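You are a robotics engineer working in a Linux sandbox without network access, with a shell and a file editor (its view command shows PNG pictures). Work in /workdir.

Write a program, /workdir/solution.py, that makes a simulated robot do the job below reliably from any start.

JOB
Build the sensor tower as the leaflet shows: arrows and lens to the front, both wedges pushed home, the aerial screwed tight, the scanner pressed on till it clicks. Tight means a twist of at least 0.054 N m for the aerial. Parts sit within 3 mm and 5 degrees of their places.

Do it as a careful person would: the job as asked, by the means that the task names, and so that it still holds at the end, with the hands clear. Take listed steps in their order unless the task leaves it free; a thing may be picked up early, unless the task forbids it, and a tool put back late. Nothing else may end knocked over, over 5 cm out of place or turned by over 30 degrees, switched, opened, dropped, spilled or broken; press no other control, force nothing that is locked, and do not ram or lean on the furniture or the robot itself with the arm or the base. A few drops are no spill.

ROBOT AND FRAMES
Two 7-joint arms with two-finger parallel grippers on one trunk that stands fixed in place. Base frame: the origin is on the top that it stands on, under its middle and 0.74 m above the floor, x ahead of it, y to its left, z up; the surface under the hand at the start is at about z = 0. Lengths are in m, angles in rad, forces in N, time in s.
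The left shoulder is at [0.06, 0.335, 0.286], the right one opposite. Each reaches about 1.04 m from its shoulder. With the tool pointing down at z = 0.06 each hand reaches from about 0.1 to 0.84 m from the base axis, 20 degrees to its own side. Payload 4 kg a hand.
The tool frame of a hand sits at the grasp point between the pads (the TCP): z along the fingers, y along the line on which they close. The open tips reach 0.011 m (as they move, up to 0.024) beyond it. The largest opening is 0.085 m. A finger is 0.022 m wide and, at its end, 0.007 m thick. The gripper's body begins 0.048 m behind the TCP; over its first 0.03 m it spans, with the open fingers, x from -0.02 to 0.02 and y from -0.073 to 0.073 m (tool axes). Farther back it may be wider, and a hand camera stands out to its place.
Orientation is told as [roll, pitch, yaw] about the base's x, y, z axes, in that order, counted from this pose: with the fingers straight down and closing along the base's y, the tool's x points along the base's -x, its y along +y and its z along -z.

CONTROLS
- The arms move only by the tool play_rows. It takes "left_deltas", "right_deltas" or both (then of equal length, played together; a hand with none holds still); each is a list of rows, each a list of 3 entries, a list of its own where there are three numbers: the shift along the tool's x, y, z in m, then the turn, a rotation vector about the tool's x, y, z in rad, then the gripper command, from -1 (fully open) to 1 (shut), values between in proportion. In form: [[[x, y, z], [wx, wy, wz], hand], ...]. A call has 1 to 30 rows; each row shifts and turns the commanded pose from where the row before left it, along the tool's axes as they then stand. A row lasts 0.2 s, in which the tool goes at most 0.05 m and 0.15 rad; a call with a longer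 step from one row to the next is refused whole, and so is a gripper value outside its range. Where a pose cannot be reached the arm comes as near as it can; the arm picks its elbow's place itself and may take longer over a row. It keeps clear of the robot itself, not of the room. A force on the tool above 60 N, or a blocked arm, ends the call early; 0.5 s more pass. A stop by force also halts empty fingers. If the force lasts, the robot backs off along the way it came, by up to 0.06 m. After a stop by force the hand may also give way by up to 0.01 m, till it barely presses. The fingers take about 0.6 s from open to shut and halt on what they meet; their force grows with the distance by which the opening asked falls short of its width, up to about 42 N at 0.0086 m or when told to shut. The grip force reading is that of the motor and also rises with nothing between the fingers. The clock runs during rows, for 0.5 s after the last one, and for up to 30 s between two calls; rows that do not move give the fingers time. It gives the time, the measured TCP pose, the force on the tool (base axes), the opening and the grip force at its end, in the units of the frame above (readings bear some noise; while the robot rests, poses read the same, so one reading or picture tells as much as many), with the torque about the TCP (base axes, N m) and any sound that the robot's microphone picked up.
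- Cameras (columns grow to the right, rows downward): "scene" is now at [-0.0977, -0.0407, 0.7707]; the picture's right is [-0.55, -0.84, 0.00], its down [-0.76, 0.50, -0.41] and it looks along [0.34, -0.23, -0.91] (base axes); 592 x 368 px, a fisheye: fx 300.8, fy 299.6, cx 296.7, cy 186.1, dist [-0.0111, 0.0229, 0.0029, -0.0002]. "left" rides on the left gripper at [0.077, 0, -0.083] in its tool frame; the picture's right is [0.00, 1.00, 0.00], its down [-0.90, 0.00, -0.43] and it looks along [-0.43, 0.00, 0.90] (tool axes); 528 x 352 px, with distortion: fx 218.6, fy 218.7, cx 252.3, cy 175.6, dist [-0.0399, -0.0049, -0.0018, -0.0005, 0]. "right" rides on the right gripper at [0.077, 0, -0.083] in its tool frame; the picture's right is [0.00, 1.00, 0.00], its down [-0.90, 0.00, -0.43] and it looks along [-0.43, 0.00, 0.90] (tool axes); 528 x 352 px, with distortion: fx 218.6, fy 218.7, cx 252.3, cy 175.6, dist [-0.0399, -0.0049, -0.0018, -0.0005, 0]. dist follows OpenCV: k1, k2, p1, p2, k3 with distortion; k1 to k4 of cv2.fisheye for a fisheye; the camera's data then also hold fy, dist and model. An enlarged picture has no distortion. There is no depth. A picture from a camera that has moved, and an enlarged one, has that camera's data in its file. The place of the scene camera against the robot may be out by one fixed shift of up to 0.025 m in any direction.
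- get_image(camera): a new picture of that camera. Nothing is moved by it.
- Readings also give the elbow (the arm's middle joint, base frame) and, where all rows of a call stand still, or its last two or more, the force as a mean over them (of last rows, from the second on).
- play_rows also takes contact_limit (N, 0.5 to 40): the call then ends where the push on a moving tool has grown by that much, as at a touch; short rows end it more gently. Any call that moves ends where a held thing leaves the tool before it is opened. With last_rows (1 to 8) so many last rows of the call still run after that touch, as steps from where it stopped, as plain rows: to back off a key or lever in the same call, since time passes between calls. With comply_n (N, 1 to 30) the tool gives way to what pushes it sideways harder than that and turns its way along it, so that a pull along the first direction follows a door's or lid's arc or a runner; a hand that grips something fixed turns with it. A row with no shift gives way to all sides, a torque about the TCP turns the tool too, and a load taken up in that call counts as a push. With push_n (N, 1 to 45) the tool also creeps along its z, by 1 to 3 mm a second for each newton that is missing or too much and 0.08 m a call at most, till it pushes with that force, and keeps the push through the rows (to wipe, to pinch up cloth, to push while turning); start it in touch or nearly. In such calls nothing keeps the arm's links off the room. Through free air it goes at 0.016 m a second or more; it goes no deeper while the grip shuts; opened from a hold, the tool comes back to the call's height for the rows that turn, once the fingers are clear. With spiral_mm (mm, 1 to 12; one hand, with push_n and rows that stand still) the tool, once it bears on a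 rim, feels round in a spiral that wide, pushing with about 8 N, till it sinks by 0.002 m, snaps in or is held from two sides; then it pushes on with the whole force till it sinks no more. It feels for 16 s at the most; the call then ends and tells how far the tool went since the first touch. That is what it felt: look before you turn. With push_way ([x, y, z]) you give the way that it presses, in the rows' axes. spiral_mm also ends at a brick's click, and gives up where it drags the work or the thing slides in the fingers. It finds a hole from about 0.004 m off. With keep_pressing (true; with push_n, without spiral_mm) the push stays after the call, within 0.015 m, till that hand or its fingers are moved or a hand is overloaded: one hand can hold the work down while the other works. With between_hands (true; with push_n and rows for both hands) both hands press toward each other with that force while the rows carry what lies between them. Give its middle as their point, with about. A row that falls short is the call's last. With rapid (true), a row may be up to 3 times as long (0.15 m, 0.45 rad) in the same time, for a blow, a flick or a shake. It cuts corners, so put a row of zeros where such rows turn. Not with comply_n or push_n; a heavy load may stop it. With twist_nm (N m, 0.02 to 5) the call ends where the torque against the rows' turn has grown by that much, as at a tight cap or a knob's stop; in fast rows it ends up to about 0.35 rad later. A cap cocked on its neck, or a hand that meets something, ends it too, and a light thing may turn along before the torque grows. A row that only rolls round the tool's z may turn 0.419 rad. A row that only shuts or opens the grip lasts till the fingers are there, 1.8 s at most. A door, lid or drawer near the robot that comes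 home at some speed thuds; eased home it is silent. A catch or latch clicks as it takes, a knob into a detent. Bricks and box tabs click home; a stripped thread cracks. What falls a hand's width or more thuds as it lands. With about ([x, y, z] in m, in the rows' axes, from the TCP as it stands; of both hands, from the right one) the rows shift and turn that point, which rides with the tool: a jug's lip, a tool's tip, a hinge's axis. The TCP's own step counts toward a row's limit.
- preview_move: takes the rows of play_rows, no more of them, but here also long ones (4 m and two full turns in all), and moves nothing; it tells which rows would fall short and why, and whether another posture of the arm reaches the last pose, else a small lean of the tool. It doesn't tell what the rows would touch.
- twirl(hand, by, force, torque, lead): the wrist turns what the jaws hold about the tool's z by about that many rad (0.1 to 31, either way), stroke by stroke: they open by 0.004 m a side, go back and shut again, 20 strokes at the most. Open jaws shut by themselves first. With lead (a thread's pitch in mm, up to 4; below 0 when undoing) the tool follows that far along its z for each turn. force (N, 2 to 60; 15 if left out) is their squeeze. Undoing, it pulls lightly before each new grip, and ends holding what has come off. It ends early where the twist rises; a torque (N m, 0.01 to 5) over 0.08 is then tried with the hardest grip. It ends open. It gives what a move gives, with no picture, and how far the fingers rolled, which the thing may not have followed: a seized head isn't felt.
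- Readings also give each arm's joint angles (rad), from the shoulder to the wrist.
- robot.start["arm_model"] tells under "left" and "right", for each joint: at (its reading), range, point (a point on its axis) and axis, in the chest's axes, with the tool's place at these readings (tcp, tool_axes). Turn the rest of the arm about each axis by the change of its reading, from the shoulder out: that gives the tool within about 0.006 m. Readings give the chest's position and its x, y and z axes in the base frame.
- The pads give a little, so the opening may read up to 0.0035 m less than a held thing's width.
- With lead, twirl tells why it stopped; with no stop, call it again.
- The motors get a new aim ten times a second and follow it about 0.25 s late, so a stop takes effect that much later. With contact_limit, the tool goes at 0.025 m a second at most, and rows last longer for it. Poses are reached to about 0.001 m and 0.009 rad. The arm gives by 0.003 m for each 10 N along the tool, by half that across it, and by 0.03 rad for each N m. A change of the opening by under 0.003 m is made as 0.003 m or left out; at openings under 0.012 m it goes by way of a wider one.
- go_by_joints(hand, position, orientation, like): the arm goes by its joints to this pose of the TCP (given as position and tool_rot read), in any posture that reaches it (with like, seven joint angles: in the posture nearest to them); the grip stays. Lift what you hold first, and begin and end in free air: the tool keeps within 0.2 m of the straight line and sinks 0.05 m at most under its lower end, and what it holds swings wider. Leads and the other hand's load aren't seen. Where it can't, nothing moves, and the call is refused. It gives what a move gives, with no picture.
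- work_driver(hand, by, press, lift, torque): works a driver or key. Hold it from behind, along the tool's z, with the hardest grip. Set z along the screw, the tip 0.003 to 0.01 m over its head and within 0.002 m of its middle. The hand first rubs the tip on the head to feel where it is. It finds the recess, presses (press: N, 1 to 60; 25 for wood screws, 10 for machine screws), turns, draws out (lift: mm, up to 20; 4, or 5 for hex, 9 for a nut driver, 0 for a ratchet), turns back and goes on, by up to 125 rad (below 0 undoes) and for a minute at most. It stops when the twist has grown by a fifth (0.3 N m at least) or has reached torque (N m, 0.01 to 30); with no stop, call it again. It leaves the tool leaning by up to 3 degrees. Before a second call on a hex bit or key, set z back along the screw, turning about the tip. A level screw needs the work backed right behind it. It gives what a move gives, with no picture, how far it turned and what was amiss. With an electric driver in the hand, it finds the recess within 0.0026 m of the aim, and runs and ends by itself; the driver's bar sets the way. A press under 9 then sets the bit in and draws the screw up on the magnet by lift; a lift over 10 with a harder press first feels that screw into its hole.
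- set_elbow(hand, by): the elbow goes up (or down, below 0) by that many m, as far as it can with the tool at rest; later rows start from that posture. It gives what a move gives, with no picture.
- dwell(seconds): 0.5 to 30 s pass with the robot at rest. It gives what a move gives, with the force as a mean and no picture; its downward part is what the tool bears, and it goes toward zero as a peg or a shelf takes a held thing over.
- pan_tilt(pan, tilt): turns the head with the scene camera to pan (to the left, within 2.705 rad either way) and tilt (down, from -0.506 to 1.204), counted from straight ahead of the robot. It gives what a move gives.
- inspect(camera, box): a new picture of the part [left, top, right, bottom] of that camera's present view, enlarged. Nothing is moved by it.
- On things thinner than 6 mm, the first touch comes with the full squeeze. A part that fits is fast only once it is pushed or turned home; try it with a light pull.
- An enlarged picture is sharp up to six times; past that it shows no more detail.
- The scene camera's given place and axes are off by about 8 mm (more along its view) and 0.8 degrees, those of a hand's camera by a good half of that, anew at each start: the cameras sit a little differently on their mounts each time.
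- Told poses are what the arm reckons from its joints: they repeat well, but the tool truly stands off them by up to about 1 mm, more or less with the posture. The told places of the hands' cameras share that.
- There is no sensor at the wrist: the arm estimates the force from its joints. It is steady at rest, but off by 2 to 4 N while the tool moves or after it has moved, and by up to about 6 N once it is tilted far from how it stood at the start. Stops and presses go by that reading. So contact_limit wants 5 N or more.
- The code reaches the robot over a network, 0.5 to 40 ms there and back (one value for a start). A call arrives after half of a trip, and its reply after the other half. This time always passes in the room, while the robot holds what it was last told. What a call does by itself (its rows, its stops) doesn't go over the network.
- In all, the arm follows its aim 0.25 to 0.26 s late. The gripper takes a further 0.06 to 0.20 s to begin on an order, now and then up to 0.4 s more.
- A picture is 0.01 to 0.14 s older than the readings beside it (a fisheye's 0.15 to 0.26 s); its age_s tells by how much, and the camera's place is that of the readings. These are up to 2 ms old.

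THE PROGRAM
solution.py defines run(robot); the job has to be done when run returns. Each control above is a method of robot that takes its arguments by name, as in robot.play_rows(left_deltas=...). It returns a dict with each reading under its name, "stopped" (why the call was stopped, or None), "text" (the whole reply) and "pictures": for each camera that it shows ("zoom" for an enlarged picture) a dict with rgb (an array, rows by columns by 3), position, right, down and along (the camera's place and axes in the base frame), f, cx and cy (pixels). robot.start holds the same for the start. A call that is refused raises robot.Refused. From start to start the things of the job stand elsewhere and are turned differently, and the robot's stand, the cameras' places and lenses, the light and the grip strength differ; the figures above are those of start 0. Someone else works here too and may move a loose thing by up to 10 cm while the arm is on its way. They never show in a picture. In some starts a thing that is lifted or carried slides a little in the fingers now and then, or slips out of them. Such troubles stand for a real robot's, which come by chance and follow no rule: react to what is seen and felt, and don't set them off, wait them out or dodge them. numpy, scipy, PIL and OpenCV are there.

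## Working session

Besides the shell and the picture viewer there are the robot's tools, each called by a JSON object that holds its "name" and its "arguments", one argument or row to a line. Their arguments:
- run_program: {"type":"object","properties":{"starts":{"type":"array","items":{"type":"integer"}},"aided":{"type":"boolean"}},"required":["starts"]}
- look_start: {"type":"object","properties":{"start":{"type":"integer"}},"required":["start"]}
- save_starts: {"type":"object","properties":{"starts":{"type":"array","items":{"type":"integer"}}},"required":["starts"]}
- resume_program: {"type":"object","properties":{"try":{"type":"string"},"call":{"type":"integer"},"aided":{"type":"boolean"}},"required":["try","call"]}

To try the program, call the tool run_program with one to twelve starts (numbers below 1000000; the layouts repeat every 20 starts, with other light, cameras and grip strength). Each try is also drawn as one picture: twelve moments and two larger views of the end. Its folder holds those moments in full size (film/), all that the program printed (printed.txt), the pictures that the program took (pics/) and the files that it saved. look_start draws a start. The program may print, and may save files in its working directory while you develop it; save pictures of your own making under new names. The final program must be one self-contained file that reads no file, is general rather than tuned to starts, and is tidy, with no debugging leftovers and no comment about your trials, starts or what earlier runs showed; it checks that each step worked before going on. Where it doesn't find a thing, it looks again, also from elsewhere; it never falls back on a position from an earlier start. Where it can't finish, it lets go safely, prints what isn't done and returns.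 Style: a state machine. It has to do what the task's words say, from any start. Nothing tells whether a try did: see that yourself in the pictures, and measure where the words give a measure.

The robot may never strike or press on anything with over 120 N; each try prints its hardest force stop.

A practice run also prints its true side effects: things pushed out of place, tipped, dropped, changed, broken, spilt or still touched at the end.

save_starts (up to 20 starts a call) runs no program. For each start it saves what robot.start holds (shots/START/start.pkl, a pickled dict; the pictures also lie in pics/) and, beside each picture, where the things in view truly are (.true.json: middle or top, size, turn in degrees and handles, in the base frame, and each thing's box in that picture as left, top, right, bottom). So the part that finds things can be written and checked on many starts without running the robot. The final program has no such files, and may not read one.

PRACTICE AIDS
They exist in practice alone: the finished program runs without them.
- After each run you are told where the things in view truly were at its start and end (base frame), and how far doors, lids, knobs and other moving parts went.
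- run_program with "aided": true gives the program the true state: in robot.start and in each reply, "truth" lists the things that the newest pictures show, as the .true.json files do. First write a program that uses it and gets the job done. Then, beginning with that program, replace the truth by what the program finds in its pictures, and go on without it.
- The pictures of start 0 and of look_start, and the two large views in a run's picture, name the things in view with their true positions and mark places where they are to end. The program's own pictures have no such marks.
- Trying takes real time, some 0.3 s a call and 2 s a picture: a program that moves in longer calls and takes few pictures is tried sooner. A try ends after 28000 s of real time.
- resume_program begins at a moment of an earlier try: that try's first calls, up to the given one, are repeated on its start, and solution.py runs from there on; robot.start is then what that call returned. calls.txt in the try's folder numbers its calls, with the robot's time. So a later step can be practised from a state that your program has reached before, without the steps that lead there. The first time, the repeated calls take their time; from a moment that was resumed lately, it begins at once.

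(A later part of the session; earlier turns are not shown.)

```bash
cd /workdir && cat dev/d_arm.py dev/e_world.py
```

```text
# ---------------------------------------------------------------- the robot

COLUMN = Shape(Prism("grey", disc(53), 0, 45), block(-70, 72, -23, 23, 45, 112),
               Prism("grey", [(12, 110), (-40, 110), (-200, 720), (-150, 720)], -23, 23, "y"))
STANDS = Shape(*(prism for y in (-330, 330)  # with the margin that the robot keeps from itself
                 for prism in (Prism("grey", disc(60, 60, y), 0, 230), block(0, 120, y - 75, y + 75, 230, 345))))


def hand_at(T, gap):
    return [(fingers(round(gap / MM)), T), (PALM, T)]


class Chain:
    """The kinematics of one arm, for many postures at once."""

    UPPER, FORE, WRIST = 0.4208, 0.3143, 0.3095
    MARGINS = np.array([0.1, 0.1, 0.1, 0.04, 0.1, 0.08, 0.2])

    def __init__(self, model, chest):
        self.zero, self.limits = np.array(model["at"]), np.array(model["range"]).T
        self.points, self.axes = apply(chest, model["point"]), unit(np.array(model["axis"]) @ chest[:3, :3].T)
        self.tool = chest @ frame(model["tcp"], Rotation.from_matrix(np.array(model["tool_axes"]).T).as_matrix())

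    def forward(self, q):
        """The tool's poses, and a point on each joint's axis with that axis."""
        R, t = np.tile(np.eye(3), (len(q), 1, 1)), np.zeros((len(q), 3))
        points, axes = [], []
        for point, axis, angle in zip(self.points, self.axes, (q - self.zero).T):
            points.append(R @ point + t)
            axes.append(R @ axis)
            R = R @ Rotation.from_rotvec(angle[:, None] * axis).as_matrix()
            t = points[-1] - R @ point
        T = np.tile(HERE, (len(q), 1, 1))
        T[:, :3, :3], T[:, :3, 3] = R, t
        return T @ self.tool, np.stack(points, 1), np.stack(axes, 1)

    def inverse(self, goals, swivel=0.0):
        """Elbow-up postures for these poses with the upper arm rolled by `swivel`, and which are reached."""
        goals = np.array(goals)
        wrist = goals[:, :3, 3] - self.WRIST * goals[:, :3, 2] - self.points[1]
        span = np.clip(np.linalg.norm(wrist, axis=1), 0.15, 0.73)
        q = np.zeros((len(goals), 7))
        q[:, 0] = np.arctan2(wrist[:, 1], wrist[:, 0]) * self.axes[0, 2]
        q[:, 1] = (np.arctan2(np.hypot(wrist[:, 0], wrist[:, 1]), wrist[:, 2])
                   - np.arccos((self.UPPER ** 2 + span ** 2 - self.FORE ** 2) / (2 * self.UPPER * span)))
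        q[:, 2] = swivel
        q[:, 3] = np.arccos((span ** 2 - self.UPPER ** 2 - self.FORE ** 2) / (2 * self.UPPER * self.FORE))
        q[:, 5] = math.pi - q[:, 1] - q[:, 3]
        T, _, axes = self.forward(q)
        q[:, 6] = np.arctan2((np.cross(T[:, :3, 0], goals[:, :3, 0]) * axes[:, 6]).sum(1),
                             (T[:, :3, 0] * goals[:, :3, 0]).sum(1))
        free = [0, 1, 3, 4, 5, 6]
        for _ in range(14):
            T, points, axes = self.forward(q)
            twist = Rotation.from_matrix(goals[:, :3, :3] @ T[:, :3, :3].transpose(0, 2, 1)).as_rotvec()
            error = np.c_[goals[:, :3, 3] - T[:, :3, 3], 0.3 * twist]
            if np.abs(error).max() < 1e-4:
                break
            J = np.concatenate([np.cross(axes, T[:, None, :3, 3] - points), 0.3 * axes], axis=2)[:, free]
            step = np.linalg.solve(J @ J.transpose(0, 2, 1) + 1e-5 * np.eye(6), J @ error[..., None])[..., 0]
            q[:, free] += step * np.minimum(1, 0.5 / (np.abs(step).max(1, keepdims=True) + 1e-9))
        q = wrap(q)
        inside = np.all((q > self.limits[0] + self.MARGINS) & (q < self.limits[1] - self.MARGINS), axis=1)
        return q, inside & (np.abs(error).max(1) < 1e-3)

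    def links(self, q):
        """Balls round the upper arm and the forearm."""
        points = self.forward(q)[1]
        centres = np.vstack([np.linspace(points[:, a], points[:, b], 8)[2 if a == 1 else 1:].reshape(-1, 3)
                             for a, b in ((1, 3), (3, 5))])
        return np.c_[centres, np.full(len(centres), 0.06)]


class Arm:
    """One arm with its gripper and camera. `aim` is the pose that it was last told to take."""

    SWIVELS = (0.0, 0.5, -0.5)
    PARKED = np.array([0.0, -0.45, 0.0, 1.65, 0.0, 0.65, 0.0])

    def __init__(self, link, name):
        self.link, self.name = link, name
        start = link.robot.start
        self.chain = Chain(start["arm_model"][name], frame(start["chest position"], np.array(start["chest axes"]).T))
        self.aim, self.lens, self.mount = self.T, inv(self.T) @ View(start["pictures"][name]).told, HERE
        self.grip = 1.0 if self.reading("grip_force") > 5 else 1 - 2 * min(self.gap / FULL_GAP, 1)

    def reading(self, key):
        return np.array(self.link.reply[f"{self.name}_{key}"])

    @property
    def T(self):
        axes = Rotation.from_euler("xyz", self.reading("tool_rot")).as_matrix()
        return frame(self.reading("position"), axes) @ DOWN

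    @property
    def q(self):
        return self.reading("joint angles")

    @property
    def gap(self):
        return float(self.reading("finger_gap"))

    @property
    def force(self):
        return self.reading("ft_force")

    def play(self, poses, **options):
        """Plays a row to each of these poses; true if they all ran."""
        for first in range(0, len(poses), 30):
            path = [self.aim, *poses[first:first + 30]]
            rows = [[*offset(A, B).reshape(2, 3).tolist(), self.grip] for A, B in zip(path, path[1:])]
            reply = self.link.call("play_rows", **{self.name + "_deltas": rows}, **options)
            self.aim = self.T if "push_n" in options else path[-1]
            if reply["stopped"]:
                passed = [T for A, B in zip(path, path[1:]) for T in line(A, B, 0.3 * MM)]
                self.aim = min(passed, key=lambda T: np.linalg.norm((T - self.T)[:3, 3]))
                if apart(self.aim, self.T)[0] > 0.002:
                    self.aim = self.T
                return False
            note("      error", O6(self.aim, self.T))  #DBG
        return True

    def glide(self, *legs, **options):
        """Goes in straight lines; each leg is a pose and the step to take towards it in a row."""
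        poses = [self.aim]
        for goal, step in legs:
            poses += line(poses[-1], goal, step)[1:]
        return self.play(poses[1:], **options)

    def stand(self, rows, **options):
        return self.play([self.aim] * rows, **options)

    def set_gap(self, gap):
        self.grip = float(1 - 2 * min(gap / FULL_GAP, 1))
        self.stand(1)

    def swing(self, q):
        """Goes by the joints to this posture; true if it got there."""
        goal = self.chain.forward(q[None])[0][0]
        angles = Rotation.from_matrix((goal @ DOWN)[:3, :3]).as_euler("xyz")
        reply = self.link.call("go_by_joints", hand=self.name, position=goal[:3, 3].tolist(),
                               orientation=angles.tolist(), like=q.tolist())
        self.aim = self.T if reply["stopped"] else goal
        return not reply["stopped"]

    def look(self, points=None):
        """A picture from the hand, enlarged on these points, and the tool's pose in it."""
        view = self.link.enlarge(self.name, self.T @ self.lens @ self.mount, self.mount, points)
        view.tool = view.told @ inv(self.lens)
        view.robot = [*hand_at(view.tool, self.gap), (STANDS, HERE)]
        return view


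class Link:
    """The calls to the robot, with its last readings, and whether a click has been heard."""

    def __init__(self, robot):
        self.robot, self.reply, self.clicked = robot, robot.start, False
        self.lenses = {name: (p["f"], np.array([p["cx"], p["cy"]]), np.array(p["rgb"].shape[1::-1]))
                       for name, p in robot.start["pictures"].items()}

    def call(self, control, **arguments):
        self.reply = getattr(self.robot, control)(**arguments)
        self.clicked |= any(word in str(self.reply.get("heard")) for word in ("snap", "click"))
        trace_call(self, control, arguments)  #DBG
        return self.reply

    def enlarge(self, camera, T, mount, points):
        """An undistorted picture round these points from the camera at T; with none, of all that it sees."""
        f, centre, size = self.lenses[camera]
        middle, half = size / 2, size / 2
        if points is not None:
            local = apply(inv(T), points)
            uv = local[:, :2] / np.maximum(local[:, 2:], 0.02)
            if camera == "scene":
                radius = np.linalg.norm(uv, axis=1, keepdims=True) + 1e-9
                uv *= np.arctan(radius) / radius
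            uv = np.clip(centre + f * uv, 0, size)
            middle = (uv.max(0) + uv.min(0)) / 2
            shape = np.ones(2) if camera == "scene" else size / size[1]
            half = np.minimum(shape * max(28, (np.ptp(uv, axis=0) / shape).max() / 2 + 6), size / 2)
            middle = np.clip(middle, half, size - half)
        box = np.r_[middle - half, middle + half].round().astype(int).tolist()
        reply = self.robot.inspect(camera=camera, box=box)
        view = View(reply["pictures"]["zoom"], mount)
        trace_view(self, camera, view, reply)  #DBG
        return view


# ---------------------------------------------------------------- the workplace and the planning

# The table top with the walls behind it and to its left, in the table's frame.
ROOM = Shape(block(-900, 500, -900, 700, -200, -1), block(400, 600, -900, 700, 0, 1500),
             block(-900, 600, 600, 800, 0, 1500))
HOVER = 0.07  # how far back from a grip the hand stands to look
LIFT = 0.055  # how far a part is lifted before it is carried
PICK_SPARE, DROP_SPARE = 0.016, 0.008  # how much wider than the part the fingers open
MARGIN = 0.016  # the room that the arm keeps on its way
Stop = collections.namedtuple("Stop", "T q swivel postures")  # postures: q, and those on the ways in and out
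Hold = collections.namedtuple("Hold", "arm grip pick cost")
Goal = collections.namedtuple("Goal", "T near over turn cost")  # turn: against the seat; None on the table
Plan = collections.namedtuple("Plan", "arm grip pick place goal")


class Trouble(Exception):
    """Something didn't go as planned."""


class Part:
    """A part of the kit. T is where it lies while it is loose; `spot` where it sits on the base once built in."""

    def __init__(self, name, kind, seat, mates, berth):
        self.name, self.kind, self.shape = name, KINDS[kind], KINDS[kind].shape
        self.seat, self.mates, self.berth = seat, mates, berth
        self.T, self.spot, self.done = None, None, False
        self.leads = []  # where it is to be looked for: pairs of a place and a reach
        self.doubts = collections.Counter()  # how often each pair of an arm and a grip has failed on it

    def lose(self, T):
        """Forgets where the part is; it was last at T."""
        self.T, self.spot, self.berth, self.done = None, None, None, False
        self.leads = [(apply(T, self.shape.middle) * (1, 1, 0.5), 0.1)]


def balls_of(poses, local):
    """Balls carried along by each of these poses."""
    return np.vstack([np.c_[apply(T, local[:, :3]), local[:, 3]] for T in poses])


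def clearance(balls, items):
    """The least distance, up to 0.03, between the balls and the items."""
    least = 0.03
    for shape, T in items:
        local, margin = apply(inv(T), balls[:, :3]), balls[:, 3:] + max(least, 0)
        near = np.all((local > shape.box[0] - margin) & (local < shape.box[1] + margin), axis=1)
        if near.any():
            least = min(least, shape.distance(local[near], balls[near, 3]).min())
    return least


def effort(stop):
    """What a Stop costs for the hand's lean and the arm's posture."""
    lean = lean_of(stop.T @ DOWN)
    return (1.5 * lean + 0.25 * (lean > 0.1) + 3 * max(0, lean - 0.8) + abs(stop.swivel)
            + 2 * max(0, 0.9 - stop.q[3]) + 2 * (stop.q[5] < 0))


def cheapest(edges, revise, tries):
    """The cheapest path from node 0 to node 1, or None. The costs of the edges are only first guesses:
    `revise` tells what an edge costs besides, and is asked for those alone that matter."""
    pairs, revised = np.array([(0, 0), (1, 1), *edges]), set()
    costs = np.full((pairs.max() + 1,) * 2, math.inf)
    costs[tuple(pairs[2:].T)] = np.array(list(edges.values())) + 1e-6
    for _ in range(tries):
        totals, before = dijkstra(costs, indices=0, return_predecessors=True)
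        if np.isinf(totals[1]):
            return None
        path = [1]
        while path[0]:
            path.insert(0, int(before[path[0]]))
        unknown = [edge for edge in zip(path, path[1:]) if edge not in revised]
        if not unknown:
            return path
        for edge in unknown:
            revised.add(edge)
            costs[edge] += revise(*edge)
            if np.isinf(costs[edge]):
                edges[edge] = math.inf
                break
    return None


class World:
    """What is known of the things on the table, and the moves that keep clear of them."""

    def __init__(self, arms):
        self.arms = arms
        self.table = self.leaflet = self.holder = self.base = None
        self.parts = [Part(*step) for step in STEPS]

    def tower(self, names=None, skip=None):
        """The base and what is built in, in the base's frame."""
        named = [("base", BASE, HERE)] + [(p.name, p.shape, p.spot) for p in self.parts
                                          if p.spot is not None and p is not skip]
        return [(shape, T) for name, shape, T in named if names is None or name in names]

    def stock(self):
        """What still stands in the holder, and the holder, in the holder's frame."""
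        return [(HOLDER, HERE)] + [(p.shape, p.berth) for p in self.parts if p.berth is not None]

    def set_holder(self, T):
        self.holder = levelled(T)
        for part in self.parts:
            if part.berth is not None:
                part.T = self.holder @ part.berth

    def around(self, skip=None):
        """All things on the table but the tower and the part to skip."""
        things = [(COLUMN, HERE), (LEAFLET, self.leaflet), (HOLDER, self.holder)]
        things += [(p.shape, p.T) for p in self.parts if p is not skip and p.spot is None]
        return [(shape, T) for shape, T in things if T is not None]

    def things(self, skip=None):
        return self.around(skip) + (placed(self.tower(skip=skip), self.base) if self.base is not None else [])

    def on_table(self, spots):
        return np.all(np.abs(spots - self.table[:2, 3]) < (0.4, 0.6), axis=1)

    def hand_room(self, poses, gaps, skip=None, load=(), extra=()):
        """The clearance of a hand with its load at these poses."""
        local = np.vstack([fingers(round(gap / MM)).wire for gap in gaps] + [apply(T, s.wire) for s, T in load])
        balls = balls_of(poses, np.vstack([bare(local), HAND_BALLS]))
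        return clearance(balls, [(ROOM, self.table), (STANDS, HERE), *self.things(skip), *extra])

    def arm_room(self, arm, q, parked=True):
        """The clearance of an arm in these postures from the room and from the other arm."""
        def body(chain, q):
            return np.vstack([chain.links(q), balls_of(chain.forward(q)[0], HAND_BALLS)])

        other = self.arms[arm is self.arms[0]]
        mine, theirs = body(arm.chain, q), body(other.chain, (other.PARKED if parked else other.q)[None])
        between = np.linalg.norm(mine[:, None, :3] - theirs[:, :3], axis=2) - mine[:, 3:] - theirs[:, 3]
        fixed = [(ROOM, self.table), (COLUMN, HERE), (LEAFLET, self.leaflet)]
        return min(between.min() - 0.02, clearance(arm.chain.links(q), fixed), clearance(mine, fixed[:1]) + 0.01)

    def stops(self, arm, chains):
        """For each chain of poses, a Stop at its first pose if the arm reaches all of them alike, else None."""
        chains = np.array(chains)
        found = [None] * len(chains)
        for swivel in arm.SWIVELS:
            todo = [k for k, stop in enumerate(found) if stop is None]
            if todo:
                q, ok = arm.chain.inverse(chains[todo].reshape(-1, 4, 4), swivel)
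                q, ok = q.reshape(len(todo), -1, 7), ok.reshape(len(todo), -1)
                for k, postures, reached in zip(todo, q, ok):
                    if reached.all() and np.ptp(postures, axis=0).max() < 1.2:
                        found[k] = Stop(chains[k, 0], postures[0], swivel, postures)
        return found

    def posture(self, arm, T, swivel=0.0):
        for each in (swivel, *arm.SWIVELS):
            q, ok = arm.chain.inverse([T], each)
            if ok[0]:
                return q[0]
        return None

    def vantages(self, arm, target, distance, count):
        """Postures, as unlike as can be, in which the hand's camera faces the target from about this far."""
        for far in (distance, distance + 0.07, distance + 0.14):
            tools = [turn(z=yaw * DEG) @ DOWN for yaw in range(0, 360, 15)]
            tools = [shift(*target - apply(T @ arm.lens, (0, 0, far))) @ T for T in tools]
            found = [stop.q for stop in self.stops(arm, [[T] for T in tools]) if stop and abs(stop.q[6]) < 2.2
                     and min(self.hand_room([stop.T], [FULL_GAP]), self.arm_room(arm, stop.q[None])) > 0.02]
            if len(found) > count:
                found.sort(key=lambda q: q[6])
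                return [found[k] for k in np.linspace(0, len(found) - 1, count).astype(int)]
        return []

    def seat(self, part, S, base):
        """The part's goal in the tower, with its poses just before it goes in and above the whole tower."""
        T = base @ part.seat @ S
        way = T[:3, :3] @ part.kind.way
        near = shift(*-way * (part.kind.entries[0] + 5 * MM) + UP * (abs(way[2]) < 0.5) * MM) @ T
        top = max(apply(P, shape.corners)[:, 2].max() for shape, P in self.tower(skip=part) if shape is not AERIAL)
        return Goal(T, near, shift(z=max(0.0, top + 0.018 - near[2, 3])) @ near, S, 0.0)

    def free_spots(self, part, count=6):
        """Places on the table, handy for both arms, where the part can be put down."""
        spots = np.mgrid[0.1:0.55:0.03, -0.5:0.52:0.03].reshape(2, -1).T
        spots = spots[np.all(np.abs(spots - self.table[:2, 3]) < (0.3, 0.5), axis=1)]
        balls = np.c_[spots, np.full(len(spots), 0.02), np.full(len(spots), part.shape.radius)]
        room = np.min([shape.distance(apply(inv(T), balls[:, :3]), balls[:, 3])
                       for shape, T in [(STANDS, HERE), *self.things(part)]], axis=0)
        reach = np.array([np.linalg.norm(spots - arm.chain.points[1, :2], axis=1) for arm in self.arms])
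        costs = np.abs(reach - 0.42).min(0) + 2 * np.maximum(reach.max(0) - 0.62, 0) - 6 * np.minimum(room, 0.09)
        chosen = []
        for k in np.argsort(costs):
            if room[k] > 0.005 and all(np.linalg.norm(spots[k] - spot) > 0.08 for spot, _ in chosen):
                chosen.append((spots[k], 2 * costs[k]))
        return chosen[:count]

    def pick_room(self, part, T, width):
        poses = [*line(T, T @ shift(z=-HOVER), 0.012), *line(T, shift(z=LIFT) @ T, 0.014)[1:]]
        return self.hand_room(poses, [width, min(width + PICK_SPARE, FULL_GAP)], part)

    def risk(self, part, arm, grip, stop, goal=None):
        """What the lack of room costs at a Stop, for building in at this goal or else for picking and putting down."""
        back = stop.T @ shift(z=-HOVER)
        if goal is None:
            hand = self.pick_room(part, stop.T, grip.width) - 0.5 * MM
        else:
            poses = [*line(stop.T, back, 0.012), *line(stop.T, goal.near @ grip.T)]
            hand = self.hand_room(poses, [grip.width, min(grip.width + DROP_SPARE, FULL_GAP)], part) - 0.3 * MM
        links = self.arm_room(arm, stop.postures) if hand > 0 else 0
        return 80 * (max(0, 0.008 - hand) + max(0, 0.02 - links)) if links > 0 else math.inf

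    def picks(self, part, lies, arm, grips):
        """The pairs of a grip and a Stop with which this arm reaches the part where it lies."""
        starts = part.kind.turns if part.kind.round else [HERE]
        tools = [(grip, lies @ S @ grip.T) for grip in grips for S in starts]
        tools = [(grip, T) for grip, T in tools if not steep(T)]
        stops = self.stops(arm, [(T, T @ shift(z=-HOVER), shift(z=LIFT) @ T) for _, T in tools])
        return [(grip, stop) for (grip, _), stop in zip(tools, stops) if stop]

    def places(self, arm, grips, goals):
        """For each grip, the pairs of a goal and a Stop with which this arm reaches it."""
        tools = [(grip, goal) for grip in grips for goal in goals if not steep(goal.T @ grip.T)]
        stops = self.stops(arm, [(goal.T @ grip.T, goal.over @ grip.T, goal.T @ grip.T @ shift(z=-HOVER))
                                 for grip, goal in tools])
        found = collections.defaultdict(list)
        for (grip, goal), stop in zip(tools, stops):
            if stop:
                found[grip].append((goal, stop))
        return found

    def seats(self, part):
        return [self.seat(part, S, self.base) for S in part.kind.turns]

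    def entry(self, part, T):
        """The goal that a part at T is lined up with and how far it is from that; else None and infinity."""
        goal = min(self.seats(part), key=lambda goal: apart(goal.T, T)[1])
        by = offset(goal.T, T)
        short = -by[:3] @ part.kind.way
        if np.linalg.norm(by[:3] + short * part.kind.way) > 0.004 or np.linalg.norm(by[3:]) > 10 * DEG:
            return None, math.inf
        return goal, abs(short)

    def in_place(self, part, T, within):
        """Whether a part at T sits this near to its place."""
        goal = self.entry(part, T)[0]
        if goal is None:
            return False
        distance, angle = apart(goal.T, T)
        return distance < within and (lean_of(T) if part.kind.round else angle) < 4.5 * DEG

    def landings(self, part):
        """Goals on the table, in all the ways that the part can be laid down."""
        found = [(flat(*spot, 0, yaw * DEG) @ T, cost) for spot, cost in self.free_spots(part)
                 for yaw in range(0, 360, 30) for T in part.kind.rests]
        return [Goal(T, shift(z=0.01) @ T, shift(z=LIFT) @ T, None, cost) for T, cost in found]

    def holds(self, part, grips, active):
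        """The ways to get hold of a loose part with these grips."""
        return [Hold(arm, grip, stop, grip.cost + 0.5 * part.doubts[arm, grip] + 0.3 * (arm is not active)
                     + effort(stop) + 0.05 * np.abs(stop.q - arm.q).max())
                for arm in self.arms for grip, stop in self.picks(part, part.T, arm, grips)]

    def direct(self, part, holds):
        """The best Plan that leads from one of these holds straight to the part's seat, or None."""
        def risk(plan, stop, goal):
            if id(stop) not in risks:
                risks[id(stop)] = self.risk(part, plan.arm, plan.grip, stop, goal)
            return risks[id(stop)]

        risks, queue, seats = {}, [], self.seats(part)
        places = {arm: self.places(arm, {hold.grip for hold in holds if hold.arm is arm}, seats) for arm in self.arms}
        for arm, grip, pick, cost in holds:
            for goal, place in places[arm][grip]:
                total = (cost + effort(place) + 0.15 * np.abs(place.q - pick.q).max()
                         + 0.2 * abs(place.q[6]) * (part.shape is AERIAL))
                queue.append((total, len(queue), False, Plan(arm, grip, pick, place, goal)))
        heapq.heapify(queue)
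        while queue and queue[0][0] < math.inf:
            cost, number, checked, plan = heapq.heappop(queue)
            if checked:
                return plan
            cost += risk(plan, plan.place, plan.goal) + (0 if part.T is None else risk(plan, plan.pick, None))
            heapq.heappush(queue, (cost, number, True, plan))
        return None

    def staged(self, part, holds):
        """The first Plan of the best chain of put-downs that leads from one of these holds to the part's seat."""
        def link(a, b, cost, *stop):
            edges[numbers[a], numbers[b]] = cost
            steps[numbers[a], numbers[b]] = stop

        def revise(a, b):
            return self.risk(part, *steps[a, b][:4]) if steps[a, b] else 0

        kind, landings, seats = part.kind, self.landings(part), self.seats(part)
        numbers, edges, steps = collections.defaultdict(itertools.count(2).__next__, start=0, end=1), {}, {}
        places = {arm: self.places(arm, kind.all_grips, landings) for arm in self.arms}
        for k, (arm, grip, pick, cost) in enumerate(holds):
            link("start", ("first", k), cost, *(() if part.T is None else (arm, grip, pick)))
            for goal, stop in places[arm][grip]:
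                link(("first", k), id(goal), 2 + goal.cost + effort(stop), arm, grip, stop, None, goal)
        for arm in self.arms:
            for grip, reached in places[arm].items():
                for goal, stop in reached:
                    link(id(goal), (arm, grip), grip.cost + 0.5 * part.doubts[arm, grip] + effort(stop), arm, grip, stop)
                    link((arm, grip), id(goal), 2 + goal.cost + effort(stop), arm, grip, stop)
            for grip, reached in self.places(arm, kind.grips, seats).items():
                for goal, stop in reached:
                    link((arm, grip), id(goal), effort(stop), arm, grip, stop, goal)
                    link(id(goal), "end", 0)
        path = cheapest(edges, revise, 600)
        if path is None:
            return None
        arm, grip, place, _, goal = steps[path[1], path[2]]
        return Plan(arm, grip, steps[0, path[1]][2] if steps[0, path[1]] else None, place, goal)

    def route(self, arm, goal, gap, part=None, load=()):
        """Postures that lead from the arm's own to `goal` in straight lines of the joints, or None."""
        def room(q):
            return min(self.hand_room(arm.chain.forward(q)[0], [gap], part, load),
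                       self.arm_room(arm, q, parked=False) + 0.01)

        def sweep(a, b):
            return np.abs(b - a) @ (0.7, 0.7, 0.4, 0.6, 0.3, 0.35, 0.12)

        def revise(a, b):
            """A leg has to keep the full margin, except next to an end that has less."""
            q = np.linspace(nodes[a], nodes[b], 2 + int(sweep(nodes[a], nodes[b]) / 0.02))
            slope = 2 * MM * np.arange(-1, len(q) - 1)
            need = np.minimum(MARGIN, np.minimum(rooms[a] + slope, rooms[b] + slope[::-1]))
            return 0 if all(room(q[need == each]) > each for each in np.unique(need)[::-1]) else math.inf

        def raised(q):
            T = arm.chain.forward(q[None])[0][0]
            above, ok = arm.chain.inverse([shift(z=z) @ T for z in (0.03, 0.07, 0.12, 0.2)], q[2])
            high = [q - (0, up, 0, 0, 0, 0, 0) for up in (0.25, 0.6)] + [np.r_[q[0], 0, 0, 1.6, 0, 1.5, q[6]]]
            return [p for p in above[ok] if np.abs(p - q).max() < 1.2] + high

        nodes, chance = [arm.q, goal], np.random.default_rng(0)
        rooms, edges = [room(q[None]) for q in nodes], {}
        more = raised(arm.q) + raised(goal) + [(arm.q + goal) / 2 + (0, up, 0, bend, 0, -up - bend, 0) for up, bend
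                                               in ((-0.15, 0), (-0.35, 0), (-0.35, 0.4), (-0.35, -0.4), (-0.7, 0))]
        for _ in range(4):
            for q in more:
                if np.all((q > arm.chain.limits[0] + 0.05) & (q < arm.chain.limits[1] - 0.05)):
                    free = room(q[None])
                    if free > min(MARGIN, max(min(rooms[:2]), 0.004)):
                        nodes.append(q)
                        rooms.append(free)
            for a, b in itertools.permutations(range(len(nodes)), 2):
                edges.setdefault((a, b), 0.15 + sweep(nodes[a], nodes[b]) + 20 * max(0, MARGIN - rooms[b]))
            path = cheapest(edges, revise, 150)
            if path:
                return [nodes[k] for k in path[1:]]
            more = [q + chance.normal(0, spread, 7) for q in (arm.q, goal, arm.PARKED) for spread in (0.1, 0.3, 0.5) * 4]
        return None
```

```bash
cd /workdir && cat dev/g_job.py
```

```text
# ---------------------------------------------------------------- the job

TOUCH = 7  # the push, in N, that counts as a touch
SEATED = 0.0015  # how near to its seat a part has to come before it is let go
TWIST, PITCH = 0.08, 1.0  # the aerial's torque in N m, and its thread in mm
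PATIENCE = 12  # how many mishaps are borne with one part; putting it down counts as half of one
CLOSE = 0.02  # the reach of a close look at a part that has been found


class Job:
    """The state machine: each state is a method that returns the next state, or None at the end."""

    def __init__(self, robot):
        self.link = Link(robot)
        self.arms = [Arm(self.link, name) for name in ("left", "right")]
        self.world = World(self.arms)
        self.sight = Sight(self.link, self.world)
        self.arm = None  # the arm that isn't parked
        self.part = self.plan = self.tool = self.goal = None
        self.hold = None  # the pose of the part in the tool frame while it is held
        self.mishaps, self.inspected = collections.Counter(), False

    def run(self):
        state = self.begin
        state = resumed(self) or state  #DBG
        while state:
            trace_state(self, state)  #DBG
            try:
                state = state()
            except Exception as trouble:
                print(f"{state.__name__}: {trouble}")
                note("!!", trouble); trace_trouble(self, trouble)  #DBG
                self.mishaps[self.part] += 1
                if state in (self.give_up, self.park):
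                    state = self.report
                else:
                    state = self.recover if self.mishaps[self.part] <= PATIENCE else self.give_up

    # ---- moves that the states share

    def swing(self, arm, q, splits=3):
        try:
            arrived = arm.swing(q)
        except self.link.robot.Refused:
            if not splits:
                raise
            self.swing(arm, (arm.q + q) / 2, splits - 1)
            return self.swing(arm, q, splits - 1)
        if not arrived:
            raise Trouble(f"the arm was stopped: {self.link.reply['stopped']}")

    def travel(self, q):
        load = [] if self.hold is None else [(self.part.shape, self.hold)]
        path = None if q is None else self.world.route(self.arm, q, self.arm.gap, load and self.part, load)
        if path is None:
            raise Trouble("there is no free way")
        for posture in path:
            self.swing(self.arm, posture)

    def use(self, arm):
        """Parks the arm in use unless it is this one."""
        if self.arm and self.arm is not arm:
            self.travel(self.arm.PARKED)
        self.arm = arm

    def ease(self, *legs, limit=TOUCH):
        if not self.arm.glide(*legs, contact_limit=limit):
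            raise Trouble(f"the hand was stopped: {self.link.reply['stopped']}")

    def holding(self):
        return abs(self.arm.gap - self.plan.grip.width + MM) < 0.003 and self.arm.grip == 1

    def check_hold(self):
        if not self.holding():
            raise Trouble(f"the {self.part.name} isn't in the fingers")

    def let_go(self, width):
        """Opens the fingers from this width and draws the hand back."""
        self.arm.set_gap(width + DROP_SPARE)
        self.hold = None
        self.ease((self.arm.aim @ shift(z=-HOVER), 0.005), limit=12)

    def look_round(self, centre, half):
        """Pictures of the space round this place from three sides, by the hand that gets round it best."""
        world, views = self.world, []
        rounds = [(arm, world.vantages(arm, centre, min(0.35, 0.2 + half), 3)) for arm in self.arms]
        arm, postures = max(rounds, key=lambda pair: np.ptp([q[6] for q in pair[1]] or [0]) + (pair[0] is self.arm))
        for q in postures:
            self.use(arm)
            self.travel(q)
            if not views:
                self.sight.view_tower(arm)
            views.append(arm.look(square(*centre[:2], half, centre[2], centre[2])))
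        return views

    def measure(self):
        """Looks at the held part and the tower together, and renews the goal."""
        arm, part, world = self.arm, self.part, self.world
        self.check_hold()
        seen = self.sight.held(arm, part, self.hold, self.plan.grip)
        if seen is None:
            raise Trouble(f"the {part.name} isn't seen in the hand")
        self.hold = seen
        base = self.sight.mates(arm, part, self.hold)
        if base is None:
            raise Trouble("the tower isn't where it was")
        self.goal = world.seat(part, self.goal.turn, base)

    def way(self):
        return self.goal.T[:3, :3] @ self.part.kind.way

    def short(self):
        """How far the held part still is from its seat."""
        return (self.goal.T - self.arm.T @ self.hold)[:3, 3] @ self.way()

    def lined_up(self, short):
        """The tool's pose with the held part this far before its seat."""
        return shift(*-short * self.way()) @ self.goal.T @ inv(self.hold)

    def advance(self, limit):
        """Moves the part on towards its seat till it touches, slowly where it may meet something."""
        start, short = self.arm.aim, self.short()
        marks = [(mark + margin, step) for mark in [*self.part.kind.entries, 0.0]
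                 for margin, step in ((0.005, 0.004), (-0.003, 0.001))]
        legs = []
        for left, step in marks:
            if left < min([short] + [gone for gone, _ in legs]):
                legs.append((left, step))
        self.arm.glide(*((shift(*self.way() * (short - left)) @ start, step) for left, step in legs),
                       contact_limit=limit)
        note("   advanced", round(self.short() / MM, 1), O6(self.goal.T, self.arm.T @ self.hold))  #DBG
        self.check_hold()

    def press(self, rows, force, **options):
        self.arm.stand(rows, push_n=force, push_way=(self.way() @ self.arm.T[:3, :3]).tolist(), **options)
        note("   pressed", round(self.short() / MM, 1), O6(self.goal.T, self.arm.T @ self.hold))  #DBG
        self.check_hold()

    # ---- getting to know the workplace

    def begin(self):
        self.use(None)
        for arm in self.arms:
            self.swing(arm, arm.PARKED)
        self.sight.room()
        self.sight.survey()
        return self.calibrate

    def calibrate(self):
        """Looks at the base from several sides with each hand, to learn how the cameras sit."""
        world = self.world
        for arm in self.arms:
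            self.use(arm)
            seen = []
            for q in world.vantages(arm, world.base[:3, 3], 0.3, 3):
                self.travel(q)
                view = arm.look(corners_of([(BASE, world.base)], 0.03))
                start = fit_standing(view, world.tower(), world.base, 0.03, world.around(), 6).T
                found = fit([view], world.tower(), start, [0.005] * 3 + [0.02] * 3, 0.004, world.around())
                note("   calibrate", round(found.support, 2), P6(found.T))  #DBG
                if found.support > 0.7:
                    seen.append((view, found))
                    world.base = levelled(found.T)
            if len(seen) < 2:
                raise Trouble("the base isn't seen from the hand")
            self.sight.calibrate_hand(arm, seen)
        self.use(None)
        self.sight.calibrate_head()
        return self.survey

    def survey(self):
        """Looks over the table from the head, with both arms out of the way."""
        self.use(None)
        self.sight.loose_parts(self.sight.survey())
        return self.choose

    def search(self):
        """Follows the next lead to a missing part with a hand's camera. The last leads are all over the table."""
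        world, part = self.world, self.part
        if not part.leads:
            part.leads = [(np.array([x, y, 0.02]), 0.15) for y in (-0.14, 0.14, -0.42, 0.42) for x in (0.25, 0.05, 0.48)]
            self.mishaps[part] += PATIENCE // 3
            if self.mishaps[part] > PATIENCE:
                raise Trouble(f"the {part.name} isn't in sight")
        centre, reach = part.leads.pop(0)
        views = self.look_round(centre, max(0.06, reach + part.shape.radius))
        T = self.sight.hunt(views, part, centre, reach) if len(views) > 1 else None
        if T is None:
            return self.search
        if reach > CLOSE:
            part.leads.insert(0, (apply(T, part.shape.middle), CLOSE))
            return self.search
        if world.in_place(part, T, 0.0025) and not part.kind.stop:
            part.spot, part.done = part.seat @ world.entry(part, T)[0].turn, True
        else:
            part.T = T
        part.leads, part.berth = [], None
        return self.choose

    # ---- fetching a part

    def choose(self):
        """Takes the leaflet's next step and plans it."""
        world = self.world
        part = next((part for part in world.parts if not part.done), None)
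        if part is None:
            return self.park if self.inspected else self.inspect
        self.part, self.plan = part, None
        if self.mishaps[part] > PATIENCE:
            return self.give_up
        if part.T is None:
            return self.search
        self.plan = (world.direct(part, world.holds(part, part.kind.grips, self.arm))
                     or world.staged(part, world.holds(part, part.kind.all_grips, self.arm)))
        if self.plan is None:
            raise Trouble(f"there is no way to take the {part.name}")
        self.goal = self.plan.goal
        return self.approach

    def approach(self):
        """Brings the open hand over the part and measures it from there."""
        arm, grip, pick = self.plan[:3]
        part, planned = self.part, self.part.T
        self.use(arm)
        arm.set_gap(grip.width + PICK_SPARE)
        self.travel(self.world.posture(arm, pick.T @ shift(z=-HOVER), pick.swivel))
        if not self.sight.loose(arm, part, True):
            raise Trouble(f"the {part.name} isn't where it was")
        distance, angle = apart(planned, part.T)
        self.tool = part.T @ inv(planned) @ pick.T
        if distance > 0.015 or angle > 15 * DEG or self.world.pick_room(part, self.tool, grip.width) < 0:
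            return self.choose
        return self.grasp

    def grasp(self):
        arm, part, nominal = self.arm, self.part, inv(self.tool) @ self.part.T
        arm.glide((self.tool @ shift(z=-HOVER), 0.01))
        self.ease((self.tool @ shift(z=-0.03), 0.005), (self.tool, 0.003))
        if not self.sight.loose(arm, part, False):
            raise Trouble(f"the {part.name} isn't between the fingers")
        arm.glide((part.T @ inv(nominal), 0.002))
        arm.set_gap(0)
        self.check_hold()
        x, _, z, _, pitch, _ = offset(arm.T, part.T @ inv(nominal))
        self.hold = pose((x, 0, z), (0, pitch, 0)) @ inv(self.plan.grip.T)
        goal, short = self.world.entry(part, arm.T @ self.hold)
        if short > part.kind.entries[0] + 0.003:
            return self.lift
        self.goal = goal
        self.measure()
        return self.slide_in if part.shape is WEDGE else self.sink

    def lift(self):
        self.ease((shift(z=LIFT) @ self.arm.aim, 0.004), limit=15)
        self.part.T = self.part.berth = None
        return self.carry

    def carry(self):
        self.check_hold()
        self.travel(self.world.posture(self.arm, self.goal.over @ inv(self.hold), self.plan.place.swivel))
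        return self.set_down if self.goal.turn is None else self.lower

    def set_down(self):
        """Puts the part on the table, to be taken anew."""
        arm, part = self.arm, self.part
        self.check_hold()
        self.mishaps[part] += 0.5
        seen = self.sight.held(arm, part, self.hold, self.plan.grip)
        tool = self.goal.T @ inv(self.hold if seen is None else seen)
        arm.glide((shift(z=0.008) @ tool, 0.005), (shift(z=-0.003) @ tool, 0.001), contact_limit=TOUCH)
        part.T = self.goal.T
        self.let_go(self.plan.grip.width)
        return self.choose

    # ---- building it in

    def lower(self):
        """Brings the part from above the tower to just before where it goes in."""
        self.measure()
        self.arm.glide((self.goal.over @ inv(self.hold), 0.005))
        self.ease((self.goal.near @ inv(self.hold), 0.005))
        self.measure()
        self.arm.glide((self.goal.near @ inv(self.hold), 0.002))
        return self.slide_in if self.part.shape is WEDGE else self.sink

    def arrived(self):
        """Whether the held part has gone in as far as it goes by just sinking."""
        if self.short() > self.part.kind.stop + SEATED:
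            self.measure()
        return self.short() < self.part.kind.stop + SEATED

    def sink(self):
        """Lowers the part onto its seat. Where it catches, it is pushed, felt into place, and tried a little aside."""
        steps = (lambda: self.advance(8), lambda: self.press(3, 10), lambda: self.press(5, 10, spiral_mm=3))
        for x, y in ((0, 0), (1, 0), (-1, 0), (0, 1), (0, -1), (0, 0)):
            for step in steps if x == y else steps[:2]:
                step()
                if self.arrived():
                    return {AERIAL: self.screw_on, SCANNER: self.press_on}.get(self.part.shape, self.release)
            self.arm.glide((shift(x * MM, y * MM) @ self.lined_up(self.short() + 0.003), 0.002))
        raise Trouble(f"the {self.part.name} doesn't go in")

    def slide_in(self):
        """Starts a wedge through its tab. The light tower would slide along unfelt, so this goes by sight."""
        stop = self.part.kind.stop
        if self.short() > stop:
            self.arm.glide((shift(z=0.8 * MM) @ self.lined_up(stop), 0.002), contact_limit=10)
            self.measure()
        note("   slid", round(self.short() / MM, 1), O6(self.goal.T, self.arm.T @ self.hold))  #DBG
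        if self.short() > stop + 0.003:
            raise Trouble(f"the {self.part.name} doesn't go in")
        return self.release

    def screw_on(self):
        """Twirls the aerial till it is tight at a fresh grip, too."""
        arm, part = self.arm, self.part
        self.hold, part.T = None, self.goal.T
        for _ in range(5):
            reply = self.link.call("twirl", hand=arm.name, by=28.0, force=20, torque=TWIST, lead=PITCH)
            arm.aim, arm.grip = arm.T, 1 - 2 * arm.gap / FULL_GAP
            if arm.gap < self.plan.grip.width / 2:
                break
            if "twist" in str(reply["stopped"]) and reply["fingers rolled"] < 1.5:
                return self.release
        raise Trouble(f"the {part.name} doesn't get tight")

    def press_on(self):
        """Presses the scanner on its boss, harder and harder, till it clicks."""
        for force in (15, 20, 24, 28, 33, 38):
            if not self.link.clicked:
                self.press(6, force)
        if not self.link.clicked:
            raise Trouble(f"the {self.part.name} doesn't click")
        return self.release

    def release(self):
        part = self.part
        part.spot, part.T, part.berth = part.seat @ self.goal.turn, None, None
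        if part.shape is WEDGE:
            part.spot = part.seat @ shift(x=max(0.0, self.short()))
        self.let_go(self.plan.grip.width)
        return self.pinch if part.shape is WEDGE else self.verify

    def pinch(self):
        """Squeezes a wedge's head against its tab: that pushes it home without pushing the tower."""
        world, part = self.world, self.part
        gap = PINCHES[0].width + 2 * apart(part.seat, part.spot)[0] + 0.012
        picks = [(arm, grip, stop) for arm in self.arms
                 for grip, stop in world.picks(part, world.base @ part.seat, arm, PINCHES)
                 if world.hand_room(line(stop.T, stop.T @ shift(z=-HOVER)), [gap], part) > 0]
        if not picks:
            raise Trouble(f"there is no way to push the {part.name} home")
        arm, grip, stop = min(picks, key=lambda pick: 10 * lean_of(pick[2].T @ DOWN) + 3 * (pick[0] is not self.arm)
                              + np.abs(pick[2].q - pick[0].q).max())
        self.use(arm)
        arm.set_gap(gap)
        self.travel(world.posture(arm, stop.T @ shift(z=-0.05), stop.swivel))
        self.sight.view_tower(arm)
        tool = world.base @ part.seat @ grip.T
        arm.glide((tool @ shift(z=-0.05), 0.005))
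        self.ease((tool, 0.003))
        arm.set_gap(0)
        if abs(arm.gap - grip.width) > 1.2 * MM:
            raise Trouble(f"the {part.name} isn't home")
        part.spot = part.seat
        self.let_go(grip.width + 0.004)
        return self.verify

    def verify(self):
        """Checks with the hand clear that the part sits in its place; in doubt, from several sides."""
        part, sight = self.part, self.sight
        if not (sight.sits([sight.view_tower(self.arm)], part) or sight.sits(self.round_tower(), part)):
            raise Trouble(f"the {part.name} isn't in its place")
        part.done = True
        return self.choose

    def round_tower(self):
        return self.look_round(apply(self.world.base, (0, 0, 0.1)), 0.1)

    # ---- mishaps and the end

    def recover(self):
        """Gets the hand clear after a mishap. A part that doesn't stay in the hand has to be found anew."""
        arm, part, world = self.arm, self.part, self.world
        if part is None:
            return self.begin
        if self.plan:
            part.doubts[self.plan.arm, self.plan.grip] += 1
        last = part.T if part.spot is None else world.base @ part.spot
        if self.hold is not None:
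            last = arm.T @ self.hold
            if self.holding() and world.entry(part, last)[1] > part.kind.entries[0] - 0.003:
                return self.withdraw
        near = arm and (self.hold is not None or world.hand_room([arm.T], [arm.gap]) < 0.02)
        if last is not None:
            part.lose(last)
        if near:
            self.let_go(arm.gap if arm.grip == 1 else arm.gap - DROP_SPARE)
        return self.survey

    def withdraw(self):
        """Takes the held part away from the tower, finds that again and plans anew."""
        arm, part, world, grip = self.arm, self.part, self.world, self.plan.grip
        held = arm.aim @ self.hold
        if self.goal.turn is not None and apart(held, self.goal.T)[0] < 0.1:
            out = shift(*self.way() * min(0, self.short() - part.kind.entries[0] - 0.005)) @ arm.aim
            self.ease((out, 0.003), (shift(z=self.goal.over[2, 3] + 0.02 - (out @ self.hold)[2, 3]) @ out, 0.005),
                      limit=20)
        elif held[2, 3] < 0.15:
            self.ease((shift(z=0.04) @ arm.aim, 0.004), limit=20)
        if self.goal.turn is not None and self.sight.mates(arm, part, self.hold) is None:
            self.travel(arm.PARKED)
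            self.sight.survey()
        holds = [Hold(arm, grip, Stop(arm.T, arm.q, 0.0, arm.q[None]), 0.0)]
        again = grip in part.kind.grips and part.doubts[arm, grip] % 2
        plan = again and world.direct(part, holds) or world.staged(part, holds)
        if not plan:
            raise Trouble(f"there is no place for the {part.name}")
        self.plan, self.goal = plan, plan.goal
        return self.carry

    def inspect(self):
        """Looks the top of the finished tower over."""
        self.inspected, self.plan = True, None
        views = self.round_tower()
        for self.part in self.world.parts[7:]:
            if not self.sight.sits(views, self.part):
                raise Trouble(f"the {self.part.name} isn't in its place")
        return self.park

    def give_up(self):
        """Lowers what is held till it rests on something, lets go and parks the arm."""
        if self.hold is not None and self.holding():
            drop = corners_of([(self.part.shape, self.arm.T @ self.hold)])[:, 2].min() + 0.003
            self.arm.glide((shift(z=-drop) @ self.arm.aim, 0.003), contact_limit=TOUCH)
            self.let_go(self.plan.grip.width)
        self.hold = None
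        return self.park

    def park(self):
        self.use(None)
        return self.report

    def report(self):
        left = [part.name for part in self.world.parts if not part.done]
        print("Not done: " + ", ".join(left) if left else "The tower is built.")


def run(robot):
    Job(robot).run()
```

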